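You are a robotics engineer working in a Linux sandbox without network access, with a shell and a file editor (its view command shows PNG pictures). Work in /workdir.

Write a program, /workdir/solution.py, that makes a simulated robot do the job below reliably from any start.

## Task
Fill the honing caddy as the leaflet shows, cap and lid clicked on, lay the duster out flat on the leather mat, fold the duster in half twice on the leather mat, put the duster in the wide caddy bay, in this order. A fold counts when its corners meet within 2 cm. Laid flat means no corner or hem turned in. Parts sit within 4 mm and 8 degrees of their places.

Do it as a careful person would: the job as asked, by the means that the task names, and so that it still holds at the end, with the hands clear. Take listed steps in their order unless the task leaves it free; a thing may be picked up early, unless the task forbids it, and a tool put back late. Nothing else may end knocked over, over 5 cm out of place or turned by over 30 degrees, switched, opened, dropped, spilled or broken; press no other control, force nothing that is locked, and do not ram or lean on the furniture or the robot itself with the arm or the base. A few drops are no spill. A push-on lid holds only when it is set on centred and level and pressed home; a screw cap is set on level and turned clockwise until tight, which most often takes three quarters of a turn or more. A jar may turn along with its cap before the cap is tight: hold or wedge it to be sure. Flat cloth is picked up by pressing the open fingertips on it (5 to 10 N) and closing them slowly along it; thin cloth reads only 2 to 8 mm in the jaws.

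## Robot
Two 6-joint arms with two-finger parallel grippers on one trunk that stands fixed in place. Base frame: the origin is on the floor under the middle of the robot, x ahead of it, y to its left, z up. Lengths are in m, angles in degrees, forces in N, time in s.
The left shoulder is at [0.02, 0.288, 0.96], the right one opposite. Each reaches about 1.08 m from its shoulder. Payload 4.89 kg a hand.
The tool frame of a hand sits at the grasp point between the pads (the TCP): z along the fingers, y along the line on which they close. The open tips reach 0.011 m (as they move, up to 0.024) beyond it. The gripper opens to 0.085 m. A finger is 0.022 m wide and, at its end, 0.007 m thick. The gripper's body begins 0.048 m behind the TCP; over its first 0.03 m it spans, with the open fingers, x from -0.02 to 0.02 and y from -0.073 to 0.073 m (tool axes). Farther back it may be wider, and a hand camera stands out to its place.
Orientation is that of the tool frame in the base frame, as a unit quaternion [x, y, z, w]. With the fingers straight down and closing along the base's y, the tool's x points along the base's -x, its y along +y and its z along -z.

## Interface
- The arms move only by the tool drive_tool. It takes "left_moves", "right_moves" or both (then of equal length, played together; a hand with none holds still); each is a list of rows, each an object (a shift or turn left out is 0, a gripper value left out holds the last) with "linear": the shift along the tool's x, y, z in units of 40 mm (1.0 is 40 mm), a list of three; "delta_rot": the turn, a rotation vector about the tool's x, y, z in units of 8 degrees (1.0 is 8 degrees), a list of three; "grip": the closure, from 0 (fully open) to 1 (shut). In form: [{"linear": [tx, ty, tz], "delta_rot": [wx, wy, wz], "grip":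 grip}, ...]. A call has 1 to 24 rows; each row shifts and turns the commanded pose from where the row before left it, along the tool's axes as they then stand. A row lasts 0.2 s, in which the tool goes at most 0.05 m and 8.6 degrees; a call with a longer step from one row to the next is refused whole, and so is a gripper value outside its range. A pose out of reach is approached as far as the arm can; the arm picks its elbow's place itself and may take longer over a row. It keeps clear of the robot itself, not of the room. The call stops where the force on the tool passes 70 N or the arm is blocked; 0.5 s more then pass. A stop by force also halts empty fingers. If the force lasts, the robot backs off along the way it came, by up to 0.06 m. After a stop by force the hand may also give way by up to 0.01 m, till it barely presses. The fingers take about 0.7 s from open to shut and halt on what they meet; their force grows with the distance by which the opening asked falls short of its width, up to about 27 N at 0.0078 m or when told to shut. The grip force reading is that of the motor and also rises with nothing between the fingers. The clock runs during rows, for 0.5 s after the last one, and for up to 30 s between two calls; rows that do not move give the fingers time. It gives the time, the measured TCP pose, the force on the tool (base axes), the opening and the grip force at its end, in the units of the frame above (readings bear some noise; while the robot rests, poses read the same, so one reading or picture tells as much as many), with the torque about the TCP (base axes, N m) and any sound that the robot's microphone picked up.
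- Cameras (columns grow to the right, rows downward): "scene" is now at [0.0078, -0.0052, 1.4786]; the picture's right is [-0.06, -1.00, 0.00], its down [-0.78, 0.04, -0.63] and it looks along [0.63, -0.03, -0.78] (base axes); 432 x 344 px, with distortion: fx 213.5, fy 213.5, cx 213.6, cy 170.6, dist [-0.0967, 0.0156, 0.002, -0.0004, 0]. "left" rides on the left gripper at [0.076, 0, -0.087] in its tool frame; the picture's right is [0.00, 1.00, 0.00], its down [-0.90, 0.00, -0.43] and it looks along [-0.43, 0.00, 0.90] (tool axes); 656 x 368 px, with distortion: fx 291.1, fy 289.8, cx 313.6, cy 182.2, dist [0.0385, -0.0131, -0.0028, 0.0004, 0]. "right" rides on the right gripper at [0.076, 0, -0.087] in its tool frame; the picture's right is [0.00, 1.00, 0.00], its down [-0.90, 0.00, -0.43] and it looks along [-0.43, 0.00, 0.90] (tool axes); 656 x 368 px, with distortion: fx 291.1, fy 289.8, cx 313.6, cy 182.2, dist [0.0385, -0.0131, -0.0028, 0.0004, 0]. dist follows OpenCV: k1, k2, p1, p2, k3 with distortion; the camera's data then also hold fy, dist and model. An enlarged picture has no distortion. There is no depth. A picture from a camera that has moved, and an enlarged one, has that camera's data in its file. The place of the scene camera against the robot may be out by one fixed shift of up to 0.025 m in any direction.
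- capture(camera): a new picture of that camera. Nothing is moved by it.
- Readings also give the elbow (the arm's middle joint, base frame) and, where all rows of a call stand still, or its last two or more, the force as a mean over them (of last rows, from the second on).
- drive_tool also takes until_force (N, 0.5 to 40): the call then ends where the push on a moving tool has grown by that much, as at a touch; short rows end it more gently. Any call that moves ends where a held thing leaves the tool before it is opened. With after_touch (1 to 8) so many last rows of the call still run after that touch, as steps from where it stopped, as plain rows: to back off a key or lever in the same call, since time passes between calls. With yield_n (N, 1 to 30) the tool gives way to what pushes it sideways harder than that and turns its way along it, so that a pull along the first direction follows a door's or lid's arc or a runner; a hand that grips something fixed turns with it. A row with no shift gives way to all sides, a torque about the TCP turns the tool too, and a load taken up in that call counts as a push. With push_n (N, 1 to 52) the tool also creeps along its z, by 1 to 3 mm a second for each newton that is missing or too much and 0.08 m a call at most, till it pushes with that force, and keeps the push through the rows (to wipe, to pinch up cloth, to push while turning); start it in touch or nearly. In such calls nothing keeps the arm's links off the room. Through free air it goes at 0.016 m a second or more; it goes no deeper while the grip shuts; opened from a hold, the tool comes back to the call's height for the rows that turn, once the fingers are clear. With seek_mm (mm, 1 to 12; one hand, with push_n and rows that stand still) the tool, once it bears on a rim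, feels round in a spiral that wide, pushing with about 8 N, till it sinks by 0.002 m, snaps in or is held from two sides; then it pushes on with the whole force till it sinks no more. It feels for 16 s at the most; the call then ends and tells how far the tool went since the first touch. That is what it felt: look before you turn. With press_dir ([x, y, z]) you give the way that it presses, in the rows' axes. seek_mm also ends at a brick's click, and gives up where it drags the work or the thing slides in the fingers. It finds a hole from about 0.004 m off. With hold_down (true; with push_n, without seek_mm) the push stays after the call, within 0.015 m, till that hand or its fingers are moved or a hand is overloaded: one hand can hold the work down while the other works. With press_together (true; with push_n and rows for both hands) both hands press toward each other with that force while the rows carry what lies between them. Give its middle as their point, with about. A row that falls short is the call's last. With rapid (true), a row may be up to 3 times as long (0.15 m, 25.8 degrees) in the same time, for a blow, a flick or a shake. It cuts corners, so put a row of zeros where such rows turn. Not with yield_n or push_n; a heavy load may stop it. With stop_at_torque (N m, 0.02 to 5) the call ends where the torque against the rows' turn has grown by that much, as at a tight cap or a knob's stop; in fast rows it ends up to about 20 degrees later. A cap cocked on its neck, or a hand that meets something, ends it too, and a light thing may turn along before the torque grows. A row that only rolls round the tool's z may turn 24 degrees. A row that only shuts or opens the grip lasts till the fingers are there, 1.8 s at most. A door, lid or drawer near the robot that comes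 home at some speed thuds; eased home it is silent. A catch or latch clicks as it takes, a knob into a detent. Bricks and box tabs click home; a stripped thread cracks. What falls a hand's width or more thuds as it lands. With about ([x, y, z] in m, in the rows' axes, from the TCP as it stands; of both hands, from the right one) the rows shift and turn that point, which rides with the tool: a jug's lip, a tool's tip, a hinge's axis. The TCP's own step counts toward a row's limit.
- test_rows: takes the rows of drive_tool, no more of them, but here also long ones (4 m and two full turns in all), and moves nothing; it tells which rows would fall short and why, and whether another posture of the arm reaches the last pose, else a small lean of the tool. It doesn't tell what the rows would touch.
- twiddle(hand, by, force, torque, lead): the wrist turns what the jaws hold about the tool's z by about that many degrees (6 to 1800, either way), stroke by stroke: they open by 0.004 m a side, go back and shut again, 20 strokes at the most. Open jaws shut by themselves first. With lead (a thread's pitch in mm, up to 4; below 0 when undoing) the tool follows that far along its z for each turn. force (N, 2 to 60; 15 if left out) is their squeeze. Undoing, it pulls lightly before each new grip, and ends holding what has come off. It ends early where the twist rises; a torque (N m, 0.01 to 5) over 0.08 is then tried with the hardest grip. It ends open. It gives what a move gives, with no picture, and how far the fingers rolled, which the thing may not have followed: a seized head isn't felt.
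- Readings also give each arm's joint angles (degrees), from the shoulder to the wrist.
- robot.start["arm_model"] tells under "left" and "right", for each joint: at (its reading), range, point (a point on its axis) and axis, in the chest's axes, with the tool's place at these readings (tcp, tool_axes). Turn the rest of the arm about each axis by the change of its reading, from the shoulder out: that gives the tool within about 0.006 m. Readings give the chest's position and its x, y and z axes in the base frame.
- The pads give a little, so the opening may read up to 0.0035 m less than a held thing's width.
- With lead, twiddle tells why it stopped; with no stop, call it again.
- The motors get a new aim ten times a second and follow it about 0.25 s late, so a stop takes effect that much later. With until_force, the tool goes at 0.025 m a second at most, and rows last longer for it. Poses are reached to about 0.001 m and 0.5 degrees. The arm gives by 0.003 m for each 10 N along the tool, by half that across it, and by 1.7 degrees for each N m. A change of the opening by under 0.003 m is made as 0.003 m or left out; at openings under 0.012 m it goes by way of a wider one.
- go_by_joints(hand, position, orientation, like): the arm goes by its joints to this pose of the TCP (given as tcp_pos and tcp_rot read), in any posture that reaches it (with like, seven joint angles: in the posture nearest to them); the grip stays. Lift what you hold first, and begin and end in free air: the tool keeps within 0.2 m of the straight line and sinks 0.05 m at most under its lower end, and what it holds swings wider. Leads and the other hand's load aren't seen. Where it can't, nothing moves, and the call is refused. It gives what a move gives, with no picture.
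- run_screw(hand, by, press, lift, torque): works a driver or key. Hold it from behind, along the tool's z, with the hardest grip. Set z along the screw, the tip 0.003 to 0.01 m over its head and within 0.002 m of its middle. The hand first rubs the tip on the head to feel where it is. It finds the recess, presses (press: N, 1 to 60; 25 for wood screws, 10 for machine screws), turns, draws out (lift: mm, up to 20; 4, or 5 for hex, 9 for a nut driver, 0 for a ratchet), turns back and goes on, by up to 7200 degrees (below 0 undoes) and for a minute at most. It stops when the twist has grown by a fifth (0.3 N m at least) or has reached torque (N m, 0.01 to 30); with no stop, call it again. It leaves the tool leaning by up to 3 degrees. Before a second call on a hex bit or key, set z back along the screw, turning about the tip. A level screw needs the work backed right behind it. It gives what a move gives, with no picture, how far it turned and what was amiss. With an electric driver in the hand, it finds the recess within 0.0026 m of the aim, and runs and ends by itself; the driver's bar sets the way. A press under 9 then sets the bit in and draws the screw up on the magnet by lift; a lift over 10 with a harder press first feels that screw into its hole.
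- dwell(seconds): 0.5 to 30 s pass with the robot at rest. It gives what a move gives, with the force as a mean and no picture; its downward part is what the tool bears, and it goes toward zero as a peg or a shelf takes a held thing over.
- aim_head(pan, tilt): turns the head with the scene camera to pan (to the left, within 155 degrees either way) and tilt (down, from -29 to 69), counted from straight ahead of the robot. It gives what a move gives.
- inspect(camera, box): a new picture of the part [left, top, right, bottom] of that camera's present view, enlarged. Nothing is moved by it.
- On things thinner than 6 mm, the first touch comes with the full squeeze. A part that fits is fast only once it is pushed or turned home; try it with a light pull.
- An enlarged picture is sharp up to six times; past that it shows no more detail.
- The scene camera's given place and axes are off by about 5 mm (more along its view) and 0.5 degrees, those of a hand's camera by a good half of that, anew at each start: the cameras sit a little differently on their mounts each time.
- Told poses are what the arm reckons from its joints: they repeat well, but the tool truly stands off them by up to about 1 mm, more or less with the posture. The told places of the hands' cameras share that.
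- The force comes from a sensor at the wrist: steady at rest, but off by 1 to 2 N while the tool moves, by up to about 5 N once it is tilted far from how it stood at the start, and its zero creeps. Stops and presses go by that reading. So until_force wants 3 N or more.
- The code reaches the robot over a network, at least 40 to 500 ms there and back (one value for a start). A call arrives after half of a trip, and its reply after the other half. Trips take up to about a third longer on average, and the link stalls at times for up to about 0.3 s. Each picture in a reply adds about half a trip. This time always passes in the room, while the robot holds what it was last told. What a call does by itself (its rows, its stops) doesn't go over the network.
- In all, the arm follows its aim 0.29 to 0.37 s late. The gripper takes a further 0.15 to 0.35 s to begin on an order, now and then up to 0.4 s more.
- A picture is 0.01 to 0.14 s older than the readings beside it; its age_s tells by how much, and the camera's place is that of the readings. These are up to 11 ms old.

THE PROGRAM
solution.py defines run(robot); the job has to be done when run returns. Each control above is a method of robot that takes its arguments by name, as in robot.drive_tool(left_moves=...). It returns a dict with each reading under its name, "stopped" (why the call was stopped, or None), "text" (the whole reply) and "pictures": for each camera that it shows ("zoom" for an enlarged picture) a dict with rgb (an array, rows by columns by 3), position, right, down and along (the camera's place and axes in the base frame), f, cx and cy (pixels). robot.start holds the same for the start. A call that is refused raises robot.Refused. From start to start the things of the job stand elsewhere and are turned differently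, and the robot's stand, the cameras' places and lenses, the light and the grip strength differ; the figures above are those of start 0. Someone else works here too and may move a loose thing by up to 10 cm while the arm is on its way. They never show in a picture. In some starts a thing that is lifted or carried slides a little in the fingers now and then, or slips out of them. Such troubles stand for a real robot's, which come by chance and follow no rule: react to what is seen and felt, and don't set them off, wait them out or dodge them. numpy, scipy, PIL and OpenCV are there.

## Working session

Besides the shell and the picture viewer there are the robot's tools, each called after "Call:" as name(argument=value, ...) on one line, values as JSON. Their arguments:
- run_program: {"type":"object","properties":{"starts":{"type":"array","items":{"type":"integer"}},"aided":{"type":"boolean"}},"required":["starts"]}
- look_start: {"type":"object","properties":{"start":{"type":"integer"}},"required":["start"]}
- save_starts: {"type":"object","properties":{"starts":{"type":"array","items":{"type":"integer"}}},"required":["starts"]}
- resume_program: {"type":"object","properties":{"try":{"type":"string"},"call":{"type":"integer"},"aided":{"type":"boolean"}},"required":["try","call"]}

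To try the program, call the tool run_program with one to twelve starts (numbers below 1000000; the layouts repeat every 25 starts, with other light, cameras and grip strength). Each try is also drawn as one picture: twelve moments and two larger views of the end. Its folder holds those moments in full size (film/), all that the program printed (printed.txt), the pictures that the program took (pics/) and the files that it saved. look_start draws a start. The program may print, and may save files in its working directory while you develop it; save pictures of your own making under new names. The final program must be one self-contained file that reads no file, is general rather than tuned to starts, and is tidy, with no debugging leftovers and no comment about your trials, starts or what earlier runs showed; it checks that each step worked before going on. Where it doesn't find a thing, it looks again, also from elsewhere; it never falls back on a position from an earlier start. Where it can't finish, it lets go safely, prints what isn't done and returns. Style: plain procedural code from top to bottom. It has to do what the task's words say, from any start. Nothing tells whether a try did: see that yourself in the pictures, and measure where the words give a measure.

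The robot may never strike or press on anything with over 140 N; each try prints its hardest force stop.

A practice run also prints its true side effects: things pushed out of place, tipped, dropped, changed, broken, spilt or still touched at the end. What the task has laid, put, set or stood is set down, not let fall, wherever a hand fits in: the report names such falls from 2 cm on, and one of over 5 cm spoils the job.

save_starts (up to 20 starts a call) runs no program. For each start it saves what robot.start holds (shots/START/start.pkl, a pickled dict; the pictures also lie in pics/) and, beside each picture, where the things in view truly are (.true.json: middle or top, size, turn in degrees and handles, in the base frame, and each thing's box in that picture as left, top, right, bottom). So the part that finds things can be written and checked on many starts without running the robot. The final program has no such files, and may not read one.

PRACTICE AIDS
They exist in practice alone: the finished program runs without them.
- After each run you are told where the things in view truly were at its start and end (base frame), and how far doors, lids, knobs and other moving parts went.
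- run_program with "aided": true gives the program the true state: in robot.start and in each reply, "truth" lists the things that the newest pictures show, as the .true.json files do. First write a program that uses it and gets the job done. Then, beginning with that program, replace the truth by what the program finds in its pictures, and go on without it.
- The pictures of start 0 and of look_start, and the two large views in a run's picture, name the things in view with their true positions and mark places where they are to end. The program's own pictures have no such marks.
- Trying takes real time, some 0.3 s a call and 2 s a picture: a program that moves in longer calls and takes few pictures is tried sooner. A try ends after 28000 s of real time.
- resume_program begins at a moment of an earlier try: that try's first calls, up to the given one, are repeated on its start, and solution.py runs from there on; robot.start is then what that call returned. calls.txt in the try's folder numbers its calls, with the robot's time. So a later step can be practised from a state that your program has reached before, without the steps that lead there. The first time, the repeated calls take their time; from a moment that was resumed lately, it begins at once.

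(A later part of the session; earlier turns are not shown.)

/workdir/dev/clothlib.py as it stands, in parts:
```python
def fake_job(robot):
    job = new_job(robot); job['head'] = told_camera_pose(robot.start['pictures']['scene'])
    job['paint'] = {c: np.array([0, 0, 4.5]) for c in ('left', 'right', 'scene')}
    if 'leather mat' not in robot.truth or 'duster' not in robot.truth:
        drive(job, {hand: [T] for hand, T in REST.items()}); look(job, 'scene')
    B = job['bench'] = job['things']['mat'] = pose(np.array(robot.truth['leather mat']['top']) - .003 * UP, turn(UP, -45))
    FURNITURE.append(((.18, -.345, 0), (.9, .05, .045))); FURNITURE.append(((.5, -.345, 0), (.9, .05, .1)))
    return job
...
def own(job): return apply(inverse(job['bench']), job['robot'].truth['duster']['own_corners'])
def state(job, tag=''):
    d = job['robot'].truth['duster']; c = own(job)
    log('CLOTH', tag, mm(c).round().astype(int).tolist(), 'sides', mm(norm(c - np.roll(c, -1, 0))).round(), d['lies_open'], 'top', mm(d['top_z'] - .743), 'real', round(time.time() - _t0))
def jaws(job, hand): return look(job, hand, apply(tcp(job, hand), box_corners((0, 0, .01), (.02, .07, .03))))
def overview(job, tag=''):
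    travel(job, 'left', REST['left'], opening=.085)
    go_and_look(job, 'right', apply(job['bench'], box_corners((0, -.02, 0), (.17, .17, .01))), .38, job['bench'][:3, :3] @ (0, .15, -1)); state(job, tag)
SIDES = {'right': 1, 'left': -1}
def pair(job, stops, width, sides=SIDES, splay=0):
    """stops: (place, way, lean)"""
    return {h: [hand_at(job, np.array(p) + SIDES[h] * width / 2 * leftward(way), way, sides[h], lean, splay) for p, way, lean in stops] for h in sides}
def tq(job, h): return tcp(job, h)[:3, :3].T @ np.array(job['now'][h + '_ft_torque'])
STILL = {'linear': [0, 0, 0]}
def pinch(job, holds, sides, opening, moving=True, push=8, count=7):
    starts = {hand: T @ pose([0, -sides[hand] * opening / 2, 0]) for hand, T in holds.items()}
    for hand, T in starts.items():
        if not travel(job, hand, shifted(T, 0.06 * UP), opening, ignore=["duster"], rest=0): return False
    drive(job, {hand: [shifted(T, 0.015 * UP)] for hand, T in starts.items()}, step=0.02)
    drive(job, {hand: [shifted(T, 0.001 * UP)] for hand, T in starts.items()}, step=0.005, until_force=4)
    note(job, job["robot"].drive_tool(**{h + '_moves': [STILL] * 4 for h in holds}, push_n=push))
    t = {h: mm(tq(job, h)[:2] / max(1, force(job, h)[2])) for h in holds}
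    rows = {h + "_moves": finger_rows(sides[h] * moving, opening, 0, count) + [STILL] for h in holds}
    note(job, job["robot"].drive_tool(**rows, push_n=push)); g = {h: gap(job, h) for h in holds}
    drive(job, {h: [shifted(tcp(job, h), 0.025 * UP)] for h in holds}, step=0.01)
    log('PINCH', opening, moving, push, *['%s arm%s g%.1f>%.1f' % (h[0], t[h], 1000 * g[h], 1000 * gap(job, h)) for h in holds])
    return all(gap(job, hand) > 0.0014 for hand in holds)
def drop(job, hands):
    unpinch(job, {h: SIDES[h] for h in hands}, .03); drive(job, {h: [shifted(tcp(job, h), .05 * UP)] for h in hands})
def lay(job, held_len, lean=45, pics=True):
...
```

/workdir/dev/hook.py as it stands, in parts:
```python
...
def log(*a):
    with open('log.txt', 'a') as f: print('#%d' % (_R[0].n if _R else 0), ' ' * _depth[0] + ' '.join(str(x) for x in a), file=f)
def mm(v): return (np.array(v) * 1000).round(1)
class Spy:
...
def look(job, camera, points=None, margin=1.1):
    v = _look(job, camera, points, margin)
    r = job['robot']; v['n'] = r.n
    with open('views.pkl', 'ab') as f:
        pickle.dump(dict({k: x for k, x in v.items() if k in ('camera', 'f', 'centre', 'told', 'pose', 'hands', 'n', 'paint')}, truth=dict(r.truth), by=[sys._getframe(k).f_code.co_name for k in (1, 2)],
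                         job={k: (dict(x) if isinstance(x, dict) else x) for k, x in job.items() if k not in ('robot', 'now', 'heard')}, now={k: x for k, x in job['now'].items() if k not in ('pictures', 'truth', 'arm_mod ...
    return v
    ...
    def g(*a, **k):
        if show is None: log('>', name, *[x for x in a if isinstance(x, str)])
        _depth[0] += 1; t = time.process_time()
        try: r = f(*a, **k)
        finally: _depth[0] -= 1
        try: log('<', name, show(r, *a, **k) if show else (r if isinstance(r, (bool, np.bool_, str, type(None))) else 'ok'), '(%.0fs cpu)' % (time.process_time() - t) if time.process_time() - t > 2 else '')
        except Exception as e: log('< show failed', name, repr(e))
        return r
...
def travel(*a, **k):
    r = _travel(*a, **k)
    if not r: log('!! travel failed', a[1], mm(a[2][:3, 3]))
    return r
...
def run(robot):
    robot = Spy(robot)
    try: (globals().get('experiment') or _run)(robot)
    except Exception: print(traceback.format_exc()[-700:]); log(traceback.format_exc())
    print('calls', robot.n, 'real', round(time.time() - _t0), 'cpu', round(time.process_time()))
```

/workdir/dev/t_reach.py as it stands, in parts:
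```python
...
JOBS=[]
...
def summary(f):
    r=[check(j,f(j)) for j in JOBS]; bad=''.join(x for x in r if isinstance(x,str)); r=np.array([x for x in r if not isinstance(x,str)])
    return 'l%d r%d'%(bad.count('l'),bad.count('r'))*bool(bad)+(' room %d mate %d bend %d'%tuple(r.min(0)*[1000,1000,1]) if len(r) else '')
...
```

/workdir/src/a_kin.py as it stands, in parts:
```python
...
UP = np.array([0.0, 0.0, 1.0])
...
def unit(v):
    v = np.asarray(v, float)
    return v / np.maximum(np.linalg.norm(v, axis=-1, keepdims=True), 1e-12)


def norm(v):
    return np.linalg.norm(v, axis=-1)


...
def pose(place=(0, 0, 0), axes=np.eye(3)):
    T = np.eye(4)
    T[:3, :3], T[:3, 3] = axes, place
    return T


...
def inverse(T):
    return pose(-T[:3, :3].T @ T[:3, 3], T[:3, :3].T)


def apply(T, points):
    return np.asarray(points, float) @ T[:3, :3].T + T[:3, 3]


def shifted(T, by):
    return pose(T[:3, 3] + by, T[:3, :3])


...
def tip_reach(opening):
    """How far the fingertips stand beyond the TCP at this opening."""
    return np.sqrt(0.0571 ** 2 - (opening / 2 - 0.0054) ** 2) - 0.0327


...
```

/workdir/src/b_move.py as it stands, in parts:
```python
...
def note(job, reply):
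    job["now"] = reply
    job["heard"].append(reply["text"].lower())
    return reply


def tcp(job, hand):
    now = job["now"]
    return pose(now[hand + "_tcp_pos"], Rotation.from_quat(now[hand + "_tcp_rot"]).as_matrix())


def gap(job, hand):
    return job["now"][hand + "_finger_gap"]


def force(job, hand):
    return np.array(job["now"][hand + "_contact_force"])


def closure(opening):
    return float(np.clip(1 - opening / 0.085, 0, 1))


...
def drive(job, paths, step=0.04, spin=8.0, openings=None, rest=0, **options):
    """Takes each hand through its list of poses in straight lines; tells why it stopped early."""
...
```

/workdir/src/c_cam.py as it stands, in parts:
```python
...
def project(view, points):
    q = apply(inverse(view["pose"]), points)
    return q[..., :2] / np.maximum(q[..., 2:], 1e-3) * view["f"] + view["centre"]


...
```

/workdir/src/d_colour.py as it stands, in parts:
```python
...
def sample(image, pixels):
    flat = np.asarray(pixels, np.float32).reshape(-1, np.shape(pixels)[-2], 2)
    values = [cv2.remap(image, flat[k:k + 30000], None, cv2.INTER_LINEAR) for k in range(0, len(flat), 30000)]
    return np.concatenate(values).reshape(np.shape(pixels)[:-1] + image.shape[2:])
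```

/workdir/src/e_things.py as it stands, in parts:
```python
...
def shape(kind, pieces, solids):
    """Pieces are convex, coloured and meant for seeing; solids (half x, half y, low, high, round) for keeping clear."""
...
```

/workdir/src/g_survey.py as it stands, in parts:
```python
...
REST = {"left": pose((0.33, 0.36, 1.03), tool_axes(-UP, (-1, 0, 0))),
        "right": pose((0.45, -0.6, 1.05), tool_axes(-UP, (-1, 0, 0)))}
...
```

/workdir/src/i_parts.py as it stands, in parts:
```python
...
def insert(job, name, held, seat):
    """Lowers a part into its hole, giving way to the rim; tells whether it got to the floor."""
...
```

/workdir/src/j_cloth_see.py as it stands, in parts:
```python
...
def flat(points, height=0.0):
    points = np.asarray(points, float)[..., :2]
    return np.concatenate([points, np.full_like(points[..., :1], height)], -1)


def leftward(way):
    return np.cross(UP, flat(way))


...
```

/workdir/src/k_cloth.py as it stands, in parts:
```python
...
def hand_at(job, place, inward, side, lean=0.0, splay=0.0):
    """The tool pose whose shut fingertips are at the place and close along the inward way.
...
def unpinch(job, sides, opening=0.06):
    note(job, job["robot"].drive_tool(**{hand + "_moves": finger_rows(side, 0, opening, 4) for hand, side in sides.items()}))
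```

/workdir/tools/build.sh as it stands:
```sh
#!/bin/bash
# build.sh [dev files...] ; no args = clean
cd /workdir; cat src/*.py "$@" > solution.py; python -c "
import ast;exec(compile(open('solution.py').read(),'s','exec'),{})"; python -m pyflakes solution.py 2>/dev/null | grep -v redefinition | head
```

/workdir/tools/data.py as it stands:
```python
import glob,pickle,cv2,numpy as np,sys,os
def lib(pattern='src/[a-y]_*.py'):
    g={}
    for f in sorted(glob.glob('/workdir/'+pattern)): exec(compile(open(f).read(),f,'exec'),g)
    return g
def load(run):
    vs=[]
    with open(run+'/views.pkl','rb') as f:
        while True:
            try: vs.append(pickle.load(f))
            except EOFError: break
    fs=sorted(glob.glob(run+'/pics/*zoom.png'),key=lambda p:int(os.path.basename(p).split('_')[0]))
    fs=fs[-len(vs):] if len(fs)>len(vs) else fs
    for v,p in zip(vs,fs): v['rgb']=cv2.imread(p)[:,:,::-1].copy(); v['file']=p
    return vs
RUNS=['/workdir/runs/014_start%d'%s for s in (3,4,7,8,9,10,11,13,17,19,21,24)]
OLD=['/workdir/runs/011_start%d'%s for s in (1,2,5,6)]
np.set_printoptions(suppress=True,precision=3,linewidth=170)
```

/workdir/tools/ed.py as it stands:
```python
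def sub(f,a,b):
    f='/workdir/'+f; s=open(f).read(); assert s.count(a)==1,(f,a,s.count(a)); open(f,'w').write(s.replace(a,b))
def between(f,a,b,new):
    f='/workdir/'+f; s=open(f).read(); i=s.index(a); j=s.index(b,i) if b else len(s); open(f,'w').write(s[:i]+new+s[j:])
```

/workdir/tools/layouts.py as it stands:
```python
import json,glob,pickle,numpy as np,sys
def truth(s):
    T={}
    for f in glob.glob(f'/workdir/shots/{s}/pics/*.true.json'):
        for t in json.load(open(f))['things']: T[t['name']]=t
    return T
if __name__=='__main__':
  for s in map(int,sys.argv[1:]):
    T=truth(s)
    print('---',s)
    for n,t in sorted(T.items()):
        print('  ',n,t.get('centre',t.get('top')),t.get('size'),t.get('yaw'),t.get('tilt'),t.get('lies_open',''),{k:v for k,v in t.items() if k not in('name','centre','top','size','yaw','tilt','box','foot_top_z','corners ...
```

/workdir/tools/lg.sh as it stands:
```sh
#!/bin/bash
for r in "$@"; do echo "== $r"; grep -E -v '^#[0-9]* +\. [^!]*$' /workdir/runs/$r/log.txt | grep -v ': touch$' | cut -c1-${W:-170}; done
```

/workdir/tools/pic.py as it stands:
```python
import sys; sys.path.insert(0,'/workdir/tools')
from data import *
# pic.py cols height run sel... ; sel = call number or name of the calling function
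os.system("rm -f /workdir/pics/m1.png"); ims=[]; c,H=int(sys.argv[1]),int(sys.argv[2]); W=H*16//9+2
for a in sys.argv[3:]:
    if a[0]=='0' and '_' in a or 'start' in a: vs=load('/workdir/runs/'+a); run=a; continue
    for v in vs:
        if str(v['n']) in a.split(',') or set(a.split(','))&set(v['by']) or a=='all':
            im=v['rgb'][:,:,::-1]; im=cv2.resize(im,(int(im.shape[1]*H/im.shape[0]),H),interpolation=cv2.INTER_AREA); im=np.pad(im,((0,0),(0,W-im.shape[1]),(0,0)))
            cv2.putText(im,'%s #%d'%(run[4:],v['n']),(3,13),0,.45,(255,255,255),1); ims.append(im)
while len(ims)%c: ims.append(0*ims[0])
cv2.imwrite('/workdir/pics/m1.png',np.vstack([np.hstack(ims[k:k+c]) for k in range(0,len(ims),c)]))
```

View /workdir/pics/m1.png

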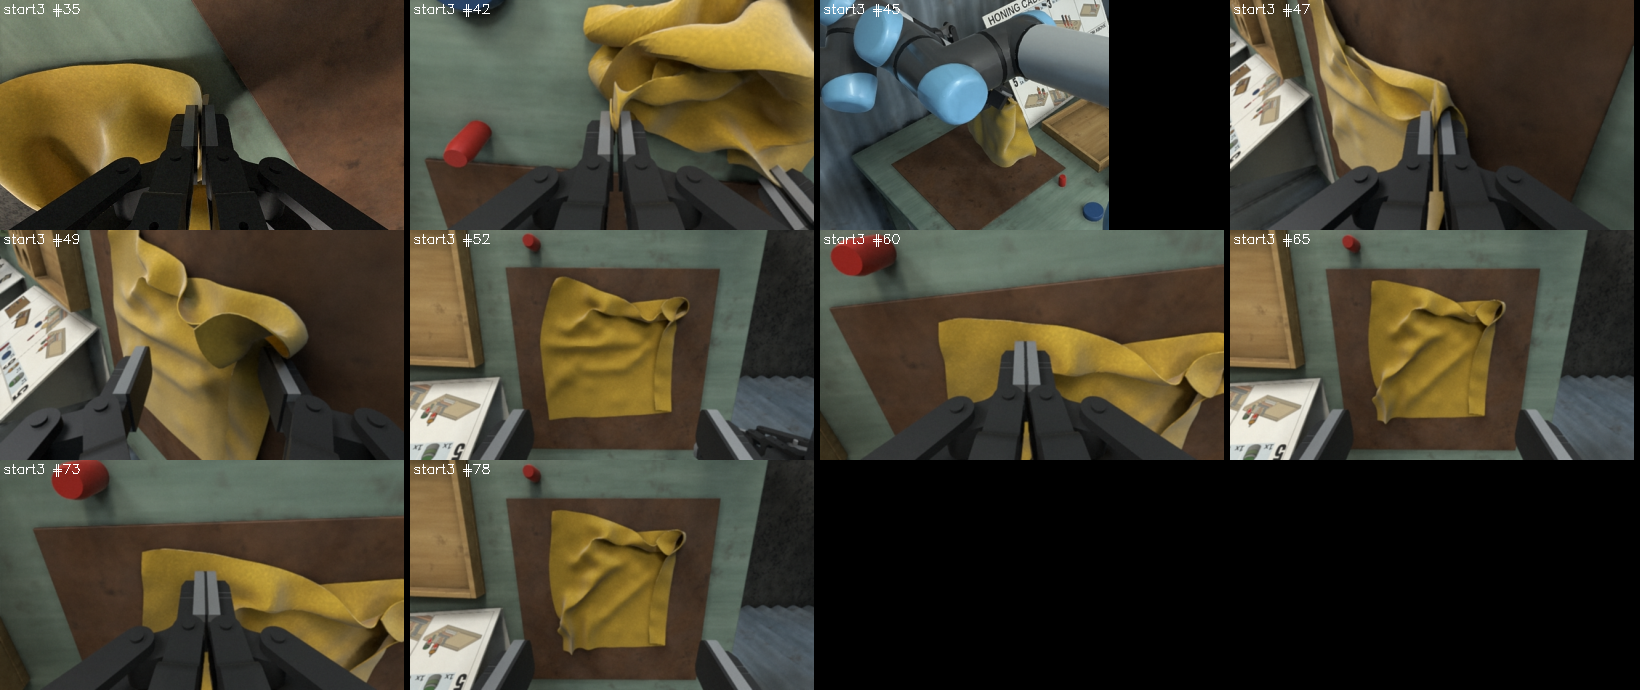

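```bash
cd /workdir && cat > tools/top.py <<'EOF'
import sys; sys.path.insert(0,'/workdir/tools')
from data import *
globals().update(lib())
# top.py cols px_per_mm run sel...  rectified views of the mat, u right, v up
os.system("rm -f /workdir/pics/m1.png"); ims=[]; c,k=int(sys.argv[1]),float(sys.argv[2]); box=[float(x) for x in os.environ.get('BOX','-170,170,-170,170').split(',')]
for a in sys.argv[3:]:
    if 'start' in a: vs=load('/workdir/runs/'+a); run=a; continue
    for v in vs:
        if str(v['n']) in a.split(',') or set(a.split(','))&set(v['by']):
            B=v['job']['bench']; g=flat(np.dstack(np.meshgrid(np.arange(box[0],box[1],1/k),np.arange(box[3],box[2],-1/k)))/1000,.004)
            im=sample(v['rgb'].astype(np.float32),project(v,apply(B,g)))[:,:,::-1]; im=np.clip(im*215/np.percentile(im[...,2],97),0,255).astype(np.uint8).copy()
            if 'duster' in v['truth']:
              for j,p in enumerate(apply(inverse(B),v['truth']['duster']['own_corners'])*1000): cv2.circle(im,(int((p[0]-box[0])*k),int((box[3]-p[1])*k)),4,[(0,0,255),(255,0,0),(0,255,0),(255,255,255)][j],1)
            cv2.putText(im,'%s #%d %s'%(run[4:],v['n'],v['truth'].get('duster',{}).get('lies_open','')),(3,13),0,.45,(255,255,255),1); ims.append(im)
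while len(ims)%c: ims.append(0*ims[0])
cv2.imwrite('/workdir/pics/m1.png',np.vstack([np.hstack(ims[k:k+c]) for k in range(0,len(ims),c)]))
EOF
python tools/top.py 2 2 020_start3 52,78; python -c "
import sys; sys.path.insert(0,'tools')
from layouts import truth
print([ (truth(s)['leather mat']['size'][:2]) for s in range(25)][:8]); print(truth(3)['duster'])"; python -c "import mujoco" 
```

```text
[[0.306, 0.306], [0.306, 0.306], [0.306, 0.306], [0.306, 0.306], [0.306, 0.306], [0.306, 0.306], [0.306, 0.306], [0.306, 0.306]]
{'name': 'duster', 'centre': [0.492, 0.023, 0.754], 'corners': [[0.358, 0.051, 0.748], [0.469, -0.024, 0.749], [0.6, -0.018, 0.749], [0.547, 0.117, 0.741]], 'top_z': 0.788, 'own_corners': [[0.6, -0.018, 0.749], [0.553, -0.046, 0.744], [0.377, 0.07, 0.741], [0.547, 0.117, 0.741]], 'lies_open': 0.41, 'box': [122, -13, 251, 120]}
```

View /workdir/pics/m1.png

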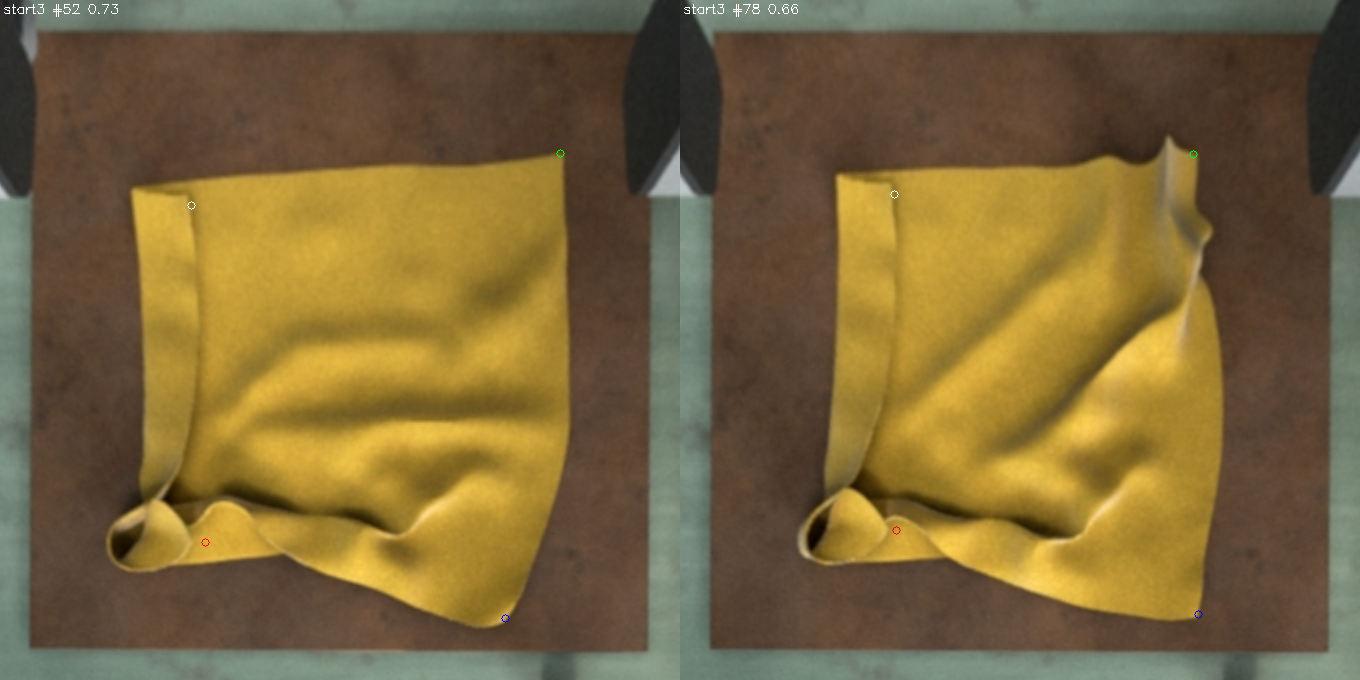

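```bash
cd /workdir
python - <<'EOF'
import sys; sys.path.insert(0,'tools')
from ed import *
sub('dev/clothlib.py',"""    if 'leather mat' not in robot.truth or 'duster' not in robot.truth:
        drive(job, {hand: [T] for hand, T in REST.items()}); look(job, 'scene')
""","""    if job['now']['time'] < 1: drive(job, {hand: [T] for hand, T in REST.items()})
    look(job, 'scene')
""")
between('dev/clothlib.py',"def pinch(job","def drop(",'''def pinch(job, holds, sides, opening, moving=False, push=8, count=10):
    starts = {hand: T @ pose([0, -moving * sides[hand] * opening / 2, tip_reach(0) - tip_reach(opening)]) for hand, T in holds.items()}
    for hand, T in starts.items():
        assert travel(job, hand, shifted(T, 0.06 * UP), opening, ignore=["duster"], rest=0)
    drive(job, {hand: [shifted(T, 0.015 * UP)] for hand, T in starts.items()}, step=0.02)
    drive(job, {hand: [shifted(T, 0.001 * UP)] for hand, T in starts.items()}, step=0.005, until_force=4)
    note(job, job["robot"].drive_tool(**{h + '_moves': [STILL] * 3 for h in holds}, push_n=push))
    t = {h: mm(tq(job, h)[:2] / max(1, force(job, h)[2])) for h in holds}
    rows = {h + "_moves": finger_rows(sides[h] * moving, opening, 0, count) + [STILL] for h in holds}
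    note(job, job["robot"].drive_tool(**rows, push_n=push)); g = {h: (gap(job, h), force(job, h)[2]) for h in holds}
    drive(job, {h: [shifted(tcp(job, h), 0.015 * UP)] for h in holds}, step=0.008)
    log('PINCH', opening, moving, push, *['%s arm%s F%.0f g%.1f>%.1f' % (h[0], t[h], g[h][1], 1000 * g[h][0], 1000 * gap(job, h)) for h in holds])
    return all(gap(job, hand) > 0.0014 for hand in holds)
def finger_rows(side, first, last, count):
    openings = np.array([first, *np.linspace(first, last, count + 1), last, last])
    steps = np.diff([[0, -side * o / 2, -tip_reach(o)] for o in openings[:-1]], axis=0)
    return [{"linear": (s / .04).tolist(), "grip": closure(o)} for s, o in zip(steps, openings[2:])]
def smooth_out(job, sides, opening=.07, push=6):
    note(job, job["robot"].drive_tool(**{h + '_moves': [STILL] * 5 + finger_rows(s, 0, opening, 8) for h, s in sides.items()}, push_n=push))
    drive(job, {h: [shifted(tcp(job, h), 0.06 * UP)] for h in sides}, step=0.02)
''')
EOF
cat > dev/cloth2.py <<'EOF'
def experiment(robot):
    job = fake_job(robot); c = own(job); state(job)
    ways = {'left': unit([-1, -.08, 0]), 'right': unit([-1, .3, 0])}
    holds = {h: hand_at(job, flat(p, .003) + .06 * ways[h] - SIDES[h] * .012 * leftward(ways[h]), ways[h], SIDES[h]) for h, p in (('right', c[1]), ('left', c[2]))}
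    ok = pinch(job, holds, SIDES, .066); jaws(job, 'right'); jaws(job, 'left')
    assert ok
    top = ((-.02, 0, .19), -U, 30); w = .2
    assert not drive(job, pair(job, [top], w), step=.03, rest=1)
    drive(job, pair(job, [top], .235), step=.002, until_force=3)
    w = norm((tcp(job, 'left') - tcp(job, 'right'))[:3, 3]); log('width', mm(w)); w -= .005
    jaws(job, 'right'); state(job, 'hang')
    assert not drive(job, pair(job, [top, ((-.165, 0, .17), -U, 30), ((-.155, 0, .155), -U, 30), ((-.04, 0, .06), -U, 35), ((.02, 0, .03), -U, 45), ((.017, 0, .01), -U, 45)], w), step=.025)
    jaws(job, 'right'); state(job, 'down')
    assert not drive(job, pair(job, [((.03, 0, .007), -U, 0)], w), step=.025)
    jaws(job, 'right')
    smooth_out(job, SIDES); overview(job, 'laid')
    c = own(job); mid = c.mean(0)
    ok = pinch(job, {h: p[0] for h, p in pair(job, [(flat(mid, .003), -U, 0)], .2).items()}, SIDES, .066); jaws(job, 'right')
    assert ok
    at = lambda u, h: (u, mid[1], h)
    assert not drive(job, pair(job, [(at(mid[0], .08), -U, 0), (at(.07, .115), -U, 15)], .198), step=.02, rest=2)
    jaws(job, 'right'); state(job, 'hang')
    assert not drive(job, pair(job, [(at(.02, .05), -U, 40), (at(-.03, .012), -U, 48)], .198), step=.015)
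    jaws(job, 'right'); state(job, 'down')
    unpinch(job, SIDES, .012)
    drive(job, {h: [shifted(tcp(job, h), job['bench'][:3, :3] @ by) for by in ((-.025, 0, .008), (-.04, 0, .01), (-.05, 0, .05))] for h in SIDES}, step=.012)
    overview(job, 'fold1')
    c = own(job); mid = c.mean(0) - .06 * U
    ok = pinch(job, {'right': hand_at(job, flat(mid, .004), -V, 1)}, SIDES, .066); jaws(job, 'right')
    assert ok
    go = lambda stops, **k: drive(job, {'right': [hand_at(job, (mid[0], v, h), -V, 1, lean) for v, h, lean in stops]}, **k)
    go([(mid[1], .08, 0), (.04, .115, 15)], step=.02, rest=2); jaws(job, 'right'); state(job, 'hang')
    go([(-.01, .05, 40), (-.06, .012, 48)], step=.015); jaws(job, 'right'); state(job, 'down')
    unpinch(job, {'right': 1}, .014)
    drive(job, {'right': [shifted(tcp(job, 'right'), job['bench'][:3, :3] @ by) for by in ((0, -.025, .008), (0, -.04, .01), (0, -.05, .05))]}, step=.012)
    overview(job, 'fold2')
EOF
tools/build.sh dev/hook.py dev/clothlib.py dev/cloth2.py; sed -n 50,54p runs/020_start3/calls.txt
```

```text
50 106.3 s drive_tool
51 108.5 s drive_tool
52 108.8 s inspect
53 111.2 s drive_tool
54 112.9 s drive_tool
```

Call:
resume_program(try="020_start3", call=52, aided=true)

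```text
start 3: the program ran to its end; ended at 227 s after 58 calls; force stops 0; side effects: none; picture: runs/021_start3/film.png
truly, at the start (base frame, m): honing caddy middle [0.903, -0.193, 0.755], turned -47.0 degrees; coarse bench stone middle [0.779, -0.276, 0.761], turned -46.0 degrees; coarse slip stone middle [0.856, -0.391, 0.746], turned 0.0 degrees; medium bench stone middle [0.69, -0.197, 0.761], turned -41.0 degrees; medium slip stone middle [0.752, -0.324, 0.746], turned -135.0 degrees; fine bench stone middle [0.873, -0.358, 0.761], turned -46.0 degrees; fine slip stone middle [0.663, -0.233, 0.746], turned 0.0 degrees; brass wire brush middle [0.96, -0.434, 0.746], turned -139.0 degrees; honing oil bottle middle [1.024, -0.451, 0.79], turned 156.0 degrees; polishing paste pot middle [1.1, -0.368, 0.764], turned -112.0 degrees; nozzle cap middle [0.669, -0.046, 0.754], turned -24.0 degrees; paste pot lid middle [0.584, -0.115, 0.746], turned -23.0 degrees; duster middle [0.492, 0.023, 0.754], its own corners [[0.6, -0.018, 0.749], [0.553, -0.046, 0.744], [0.377, 0.07, 0.741], [0.547, 0.117, 0.741]], 41% lying open; leather mat top [0.721, 0.163, 0.743], turned -45.0 degrees; wide caddy bay top [0.853, -0.139, 0.748], turned -47.0 degrees
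truly, at the end (base frame, m): honing caddy middle [0.903, -0.193, 0.755], turned -47.0 degrees; coarse bench stone middle [0.779, -0.276, 0.761], turned -46.0 degrees; coarse slip stone middle [0.856, -0.391, 0.746], turned 0.0 degrees; fine bench stone middle [0.873, -0.358, 0.761], turned -46.0 degrees; honing oil bottle middle [1.024, -0.451, 0.79], turned 156.0 degrees; polishing paste pot middle [1.1, -0.368, 0.764], turned -112.0 degrees; nozzle cap middle [0.669, -0.046, 0.754], turned -24.0 degrees; paste pot lid middle [0.584, -0.115, 0.746], turned -23.0 degrees; duster middle [0.669, 0.18, 0.758], its own corners [[0.612, 0.225, 0.749], [0.666, 0.171, 0.744], [0.766, 0.208, 0.747], [0.656, 0.265, 0.744]], 27% lying open; leather mat top [0.721, 0.163, 0.743], turned -45.0 degrees; wide caddy bay top [0.853, -0.139, 0.748], turned -47.0 degrees
calls 54 real 767 cpu 2
```

```bash
cd /workdir && W=260 tools/lg.sh 021_start3; python tools/pic.py 4 250 021_start3 jaws,overview
```

```text
== 021_start3
#1 CLOTH  [[-67, -101, 32], [83, -139, 4], [110, 93, 4], [-74, 67, 13]] sides [157. 234. 187. 170.] 0.73 top 29.0 real 293
#8 PINCH 0.066 False 8 r arm[-1.2 17.2] F8 g5.2>2.8 l arm[22.4 -2.6] F7 g6.0>2.0
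#12 width 207.3
#13 CLOTH hang [[-20, -130, 69], [1, -116, 155], [1, 119, 168], [-16, 98, 41]] sides [ 90. 235. 130. 230.] 0.16 top 209.0 real 386
#15 CLOTH down [[-108, -135, 4], [21, -109, 4], [43, 105, 9], [-129, 99, 4]] sides [132. 215. 172. 235.] 0.62 top 34.0 real 413
#22 CLOTH laid [[-94, -136, 4], [26, -107, 4], [58, 95, 4], [-120, 100, 4]] sides [124. 204. 178. 238.] 0.7 top 36.0 real 475
#29 PINCH 0.066 False 8 r arm[-1.6 28.6] F9 g5.6>2.4 l arm[16.8 -8.4] F7 g4.8>2.4
#32 CLOTH hang [[80, -132, 87], [27, -105, 9], [60, 128, 7], [63, 107, 62]] sides [ 98. 235.  59. 241.] 0.22 top 134.0 real 569
#34 CLOTH down [[-1, -134, 18], [28, -102, 10], [59, 122, 13], [24, 103, 4]] sides [ 43. 227.  41. 239.] 0.42 top 32.0 real 590
#36 !! travel failed left [ 330.  360. 1030.]
#38 CLOTH fold1 [[4, -115, 4], [26, -97, 7], [22, 138, 9], [-74, 106, 5]] sides [ 29. 235. 101. 234.] 0.5 top 79.0 real 624
#44 PINCH 0.066 False 8 r arm[-30.4  12.5] F8 g2.0>2.0
#47 CLOTH hang [[-122, -8, 13], [-44, -32, 4], [-28, 93, 5], [-97, 73, 4]] sides [ 83. 127.  72.  85.] 0.22 top 132.0 real 713
#49 CLOTH down [[-121, -33, 9], [-44, -33, 3], [1, 63, 7], [-117, 27, 5]] sides [ 77. 106. 124.  60.] 0.25 top 52.0 real 736
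#54 CLOTH fold2 [[-121, -33, 9], [-44, -33, 4], [0, 64, 7], [-118, 26, 4]] sides [ 76. 107. 124.  60.] 0.27 top 47.0 real 767
```

View /workdir/pics/m1.png

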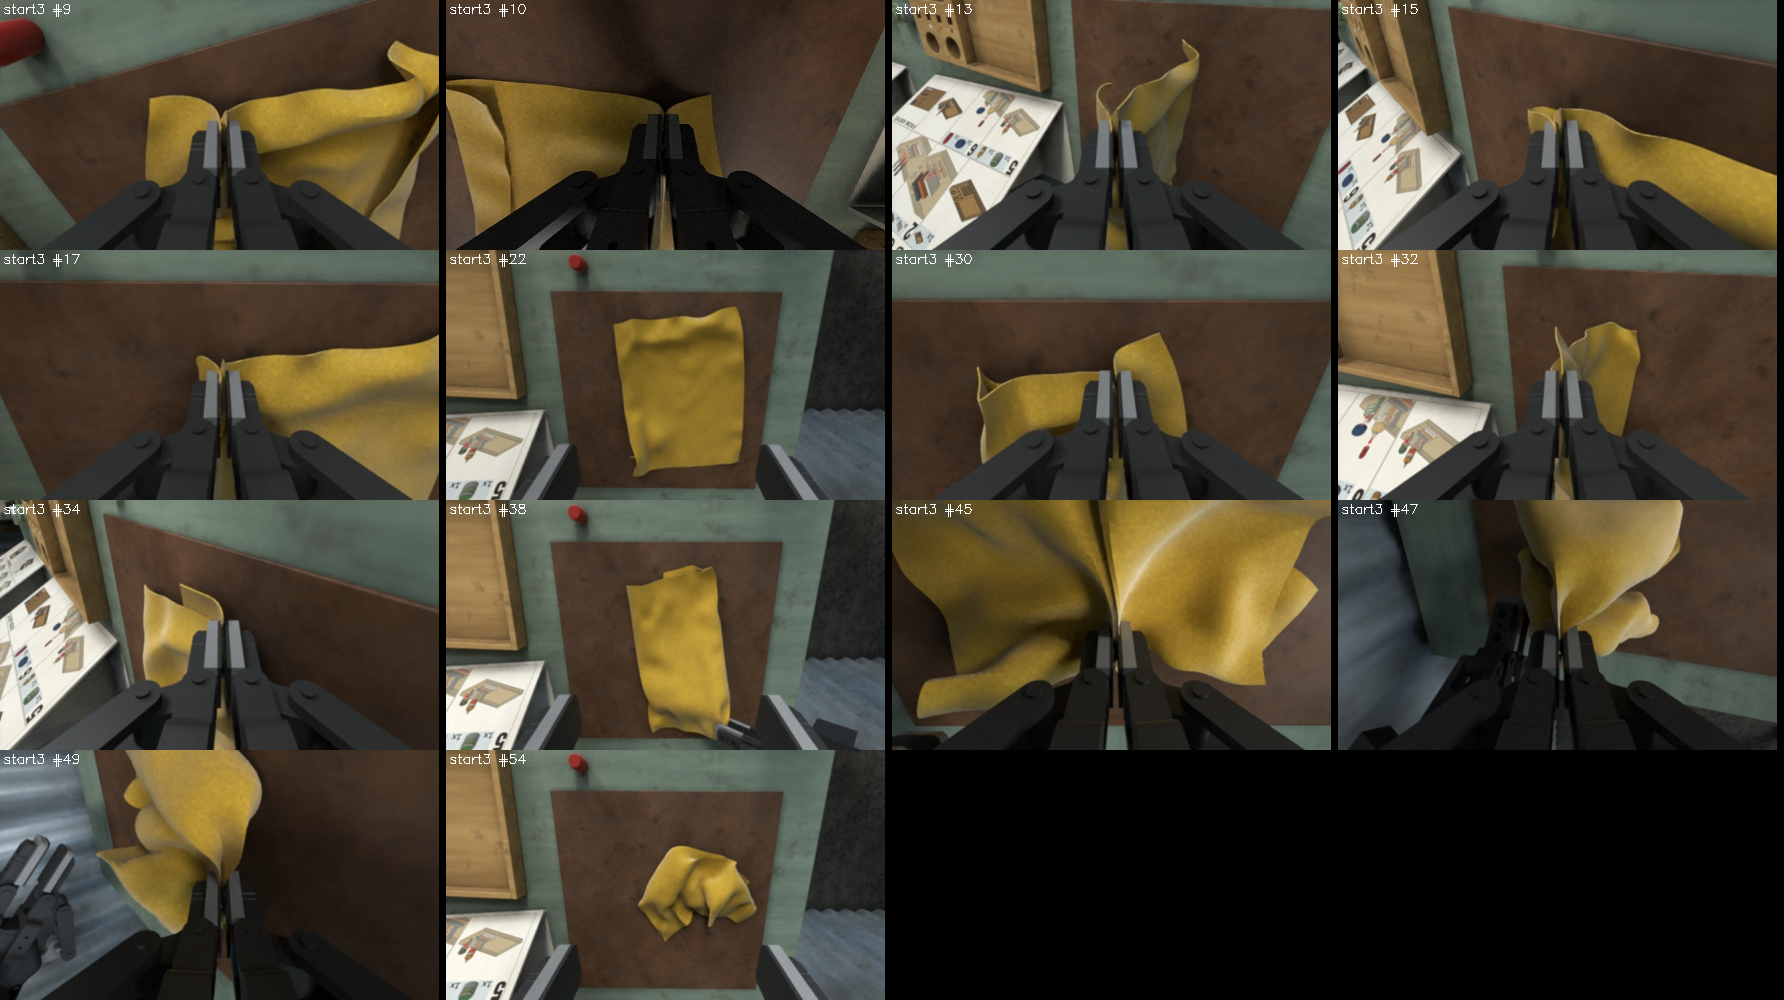

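```bash
cd /workdir && python -c "import mujoco; print(mujoco.__version__)"; pip list 2>/dev/null | awk 'NR>2{printf "%s ", $1}'; which gcc g++ cc; nproc; grep -E '^#(1[4-9]|20) ' runs/021_start3/log.txt | cut -c1-200; python tools/top.py 2 2 021_start3 22,38
```

```text
3.10.0
2
#14 . 142.9 {} l18 [792.1 233.7 769.3] F[-1.2  1.8  5.9] g2.0 r18 [649.3  92.8 769.2] F[ 0.1 -1.5  3.4] g2.8 
#15 CLOTH down [[-108, -135, 4], [21, -109, 4], [43, 105, 9], [-129, 99, 4]] sides [132. 215. 172. 235.] 0.62 top 34.0 real 413
#16 . 145.5 {} l6 [814.3 214.9 770.1] F[-1.4  2.2  4.1] g2.0 r6 [669.9  70.7 770.3] F[-1.3  2.7  4.8] g2.8 
#18 . 150.0 {'push_n': 6} l15 [838.1 191.6 759.4] F[-3.8  4.4  7.9] g72.0 r15 [694.6  46.  760. ] F[-2.8  3.5  8.4] g72.4 
#19 . 151.8 {} l4 [838.6 189.6 816. ] F[ 0.1  0.4 -0.3] g70.4 r4 [695.   45.1 816.9] F[0.7 0.1 0. ] g70.8 
#20 . 154.9 {'rapid': True} l11 [ 330.2  361.2 1029.1] F[0.7 0.2 0.1] g85.2 which: no gcc in (/usr/local/sbin:/usr/local/bin:/usr/sbin:/usr/bin:/sbin:/bin)
which: no g++ in (/usr/local/sbin:/usr/local/bin:/usr/sbin:/usr/bin:/sbin:/bin)
which: no cc in (/usr/local/sbin:/usr/local/bin:/usr/sbin:/usr/bin:/sbin:/bin)
```

View /workdir/pics/m1.png

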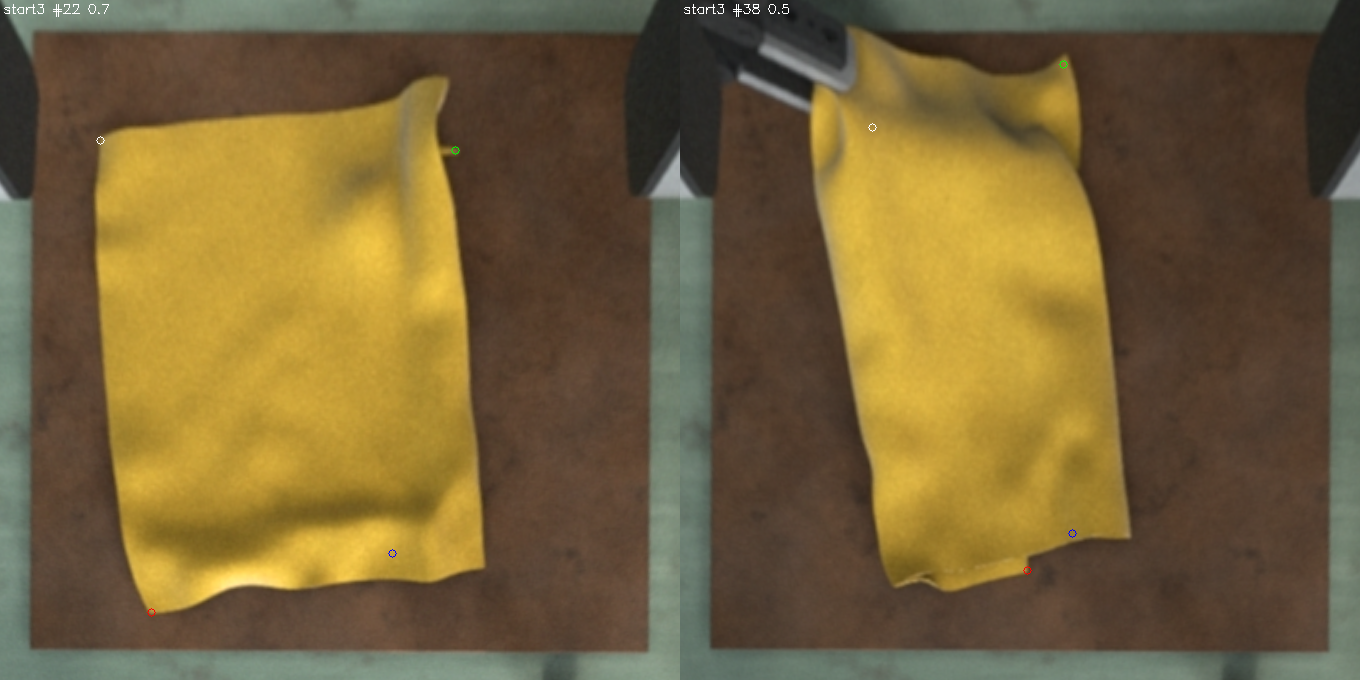

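```bash
cd /workdir && python - <<'EOF'
import sys; sys.path.insert(0,'tools')
from data import *
os.system('rm -f pics/m1.png')
vs={v['n']:v for v in load('runs/021_start3')}; ws={v['n']:v for v in load('runs/020_start3')}
print(vs[9]['rgb'].shape)
def crop(v,x,y): im=v['rgb'][:,:,::-1]; h,w=im.shape[:2]; im=im[int(y*h):int(y*h)+int(h*.6),int(x*w):int(x*w)+int(w*.45)]; return cv2.resize(im,(560,420),interpolation=cv2.INTER_CUBIC)
cv2.imwrite('pics/m1.png',np.vstack([np.hstack([crop(vs[9],.3,.15),crop(vs[13],.3,.1),crop(vs[30],.15,.2)]),np.hstack([crop(vs[32],.3,.15),crop(vs[34],.25,.25),crop(ws[49],.28,.05)])]))
EOF
```

```text
(373, 656, 3)
```

View /workdir/pics/m1.png

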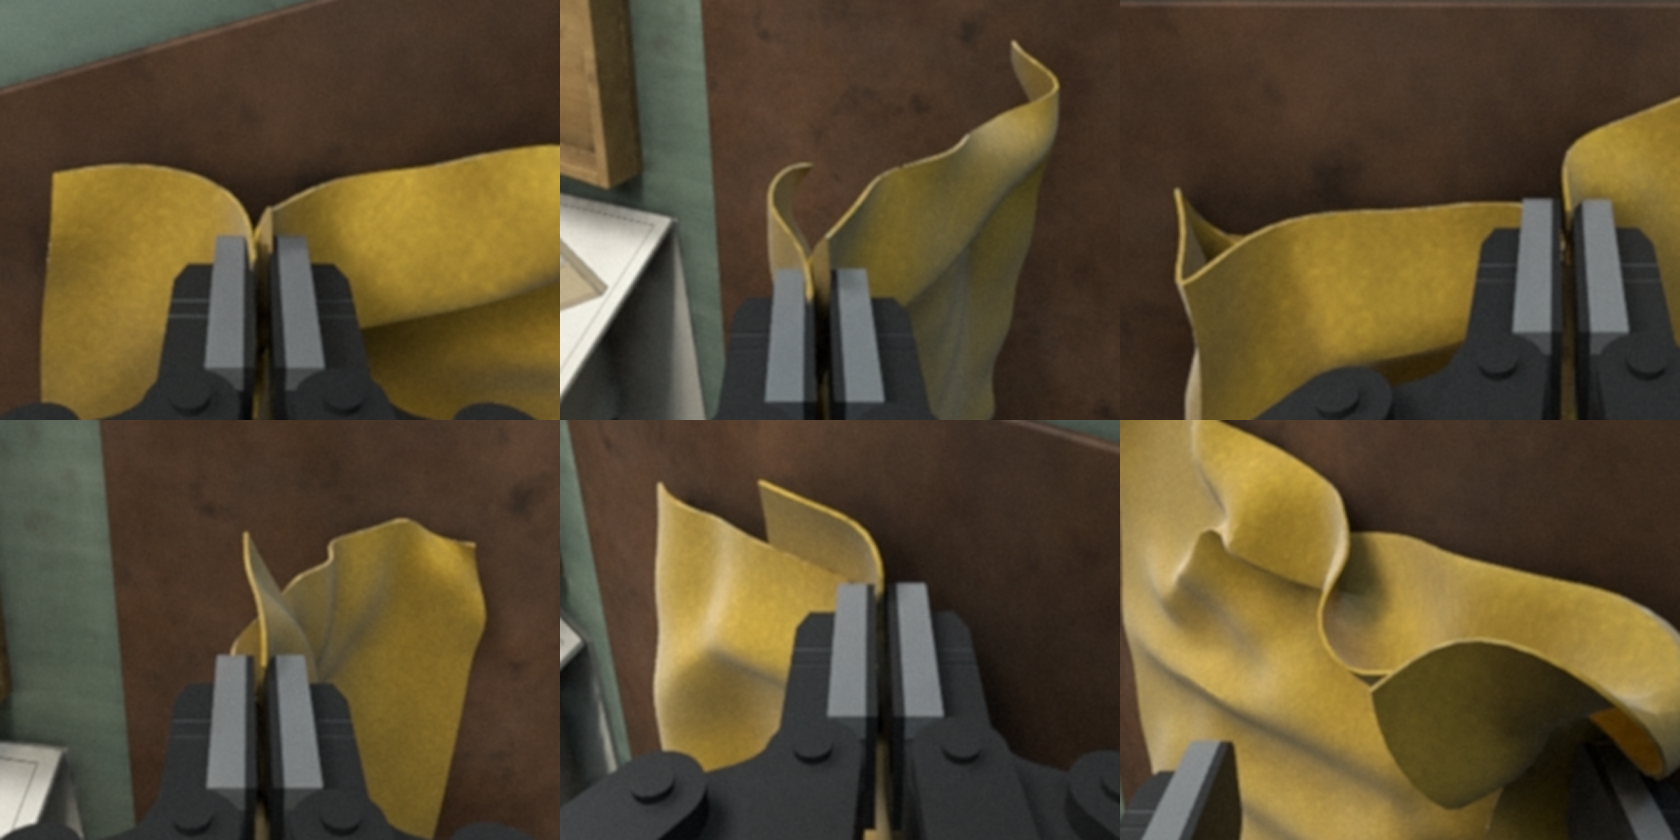

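```bash
cd /workdir && cat > dev/t_reach2.py <<'EOF'
import sys; sys.path.insert(0,'dev')
from t_reach import *
print(sorted(set((round(j['bench'][0,3],2),round(j['bench'][1,3],2)) for j in JOBS)))
def f(j,v0,l,sr,sl,u=-.219,h=.003): return {'right':hand_at(j,(u,v0-.105,h),-U,1,l,sr),'left':hand_at(j,(u,v0+.105,h),-U,-1,l,sl)}
for l in (45,55,70):
  for sr in (0,15,30,45):
    w=np.array([apply(f(j,0,l,sr,0)['right'],-.242*UP) for j in JOBS])
    print(l,sr,*['| %d:%s'%(sl,summary(lambda j:f(j,0,l,sr,sl))) for sl in (0,-15)],w[np.argmin(w[:,0])])
EOF
python dev/t_reach2.py; rm -f pics/m1.png; python - <<'EOF'
import cv2
im=cv2.imread('/workdir/runs/021_start3/film.png'); print(im.shape); h=im.shape[0]; cv2.imwrite('/workdir/pics/m1.png',im[int(h*.6):])
EOF
```

```text
[(np.float64(0.65), np.float64(0.02)), (np.float64(0.65), np.float64(0.09)), (np.float64(0.69), np.float64(0.06)), (np.float64(0.69), np.float64(0.13)), (np.float64(0.72), np.float64(0.16)), (np.float64(0.76), np.float64(0.06))]
45 0 | 0: room 41 mate 2 bend 48 | -15: room 33 mate -13 bend 48 [0.289 0.306 0.931]
45 15 | 0: room 41 mate 66 bend 68 | -15: room 33 mate 27 bend 68 [0.245 0.252 0.925]
45 30 | 0: room 41 mate 120 bend 80 | -15: room 33 mate 71 bend 80 [0.213 0.194 0.906]
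45 45 | 0: room 7 mate 168 bend 86 | -15: room 7 mate 117 bend 86 [0.195 0.134 0.876]
55 0 | 0: room -13 mate 0 bend 42 | -15: room -18 mate -7 bend 42 [0.268 0.327 0.896]
55 15 | 0: room -13 mate 64 bend 64 | -15: room -18 mate 33 bend 64 [0.224 0.273 0.89 ]
55 30 | 0: room -13 mate 118 bend 76 | -15: room -18 mate 77 bend 76 [0.194 0.212 0.875]
55 45 | 0: room -22 mate 167 bend 81 | -15: room -22 mate 122 bend 81 [0.18  0.149 0.851]
70 0 | 0: room -32 mate 0 bend 25 | -15:l1 r0 room -10 mate 11 bend 25 [0.245 0.349 0.834]
70 15 | 0: room -32 mate 64 bend 58 | -15:l1 r0 room -10 mate 57 bend 58 [0.202 0.295 0.831]
70 30 | 0: room -32 mate 118 bend 68 | -15:l1 r0 room -10 mate 100 bend 68 [0.175 0.232 0.822]
70 45 | 0: room -33 mate 167 bend 71 | -15:l1 r0 room -33 mate 143 bend 71 [0.164 0.165 0.807]
(1000, 1280, 3)
```

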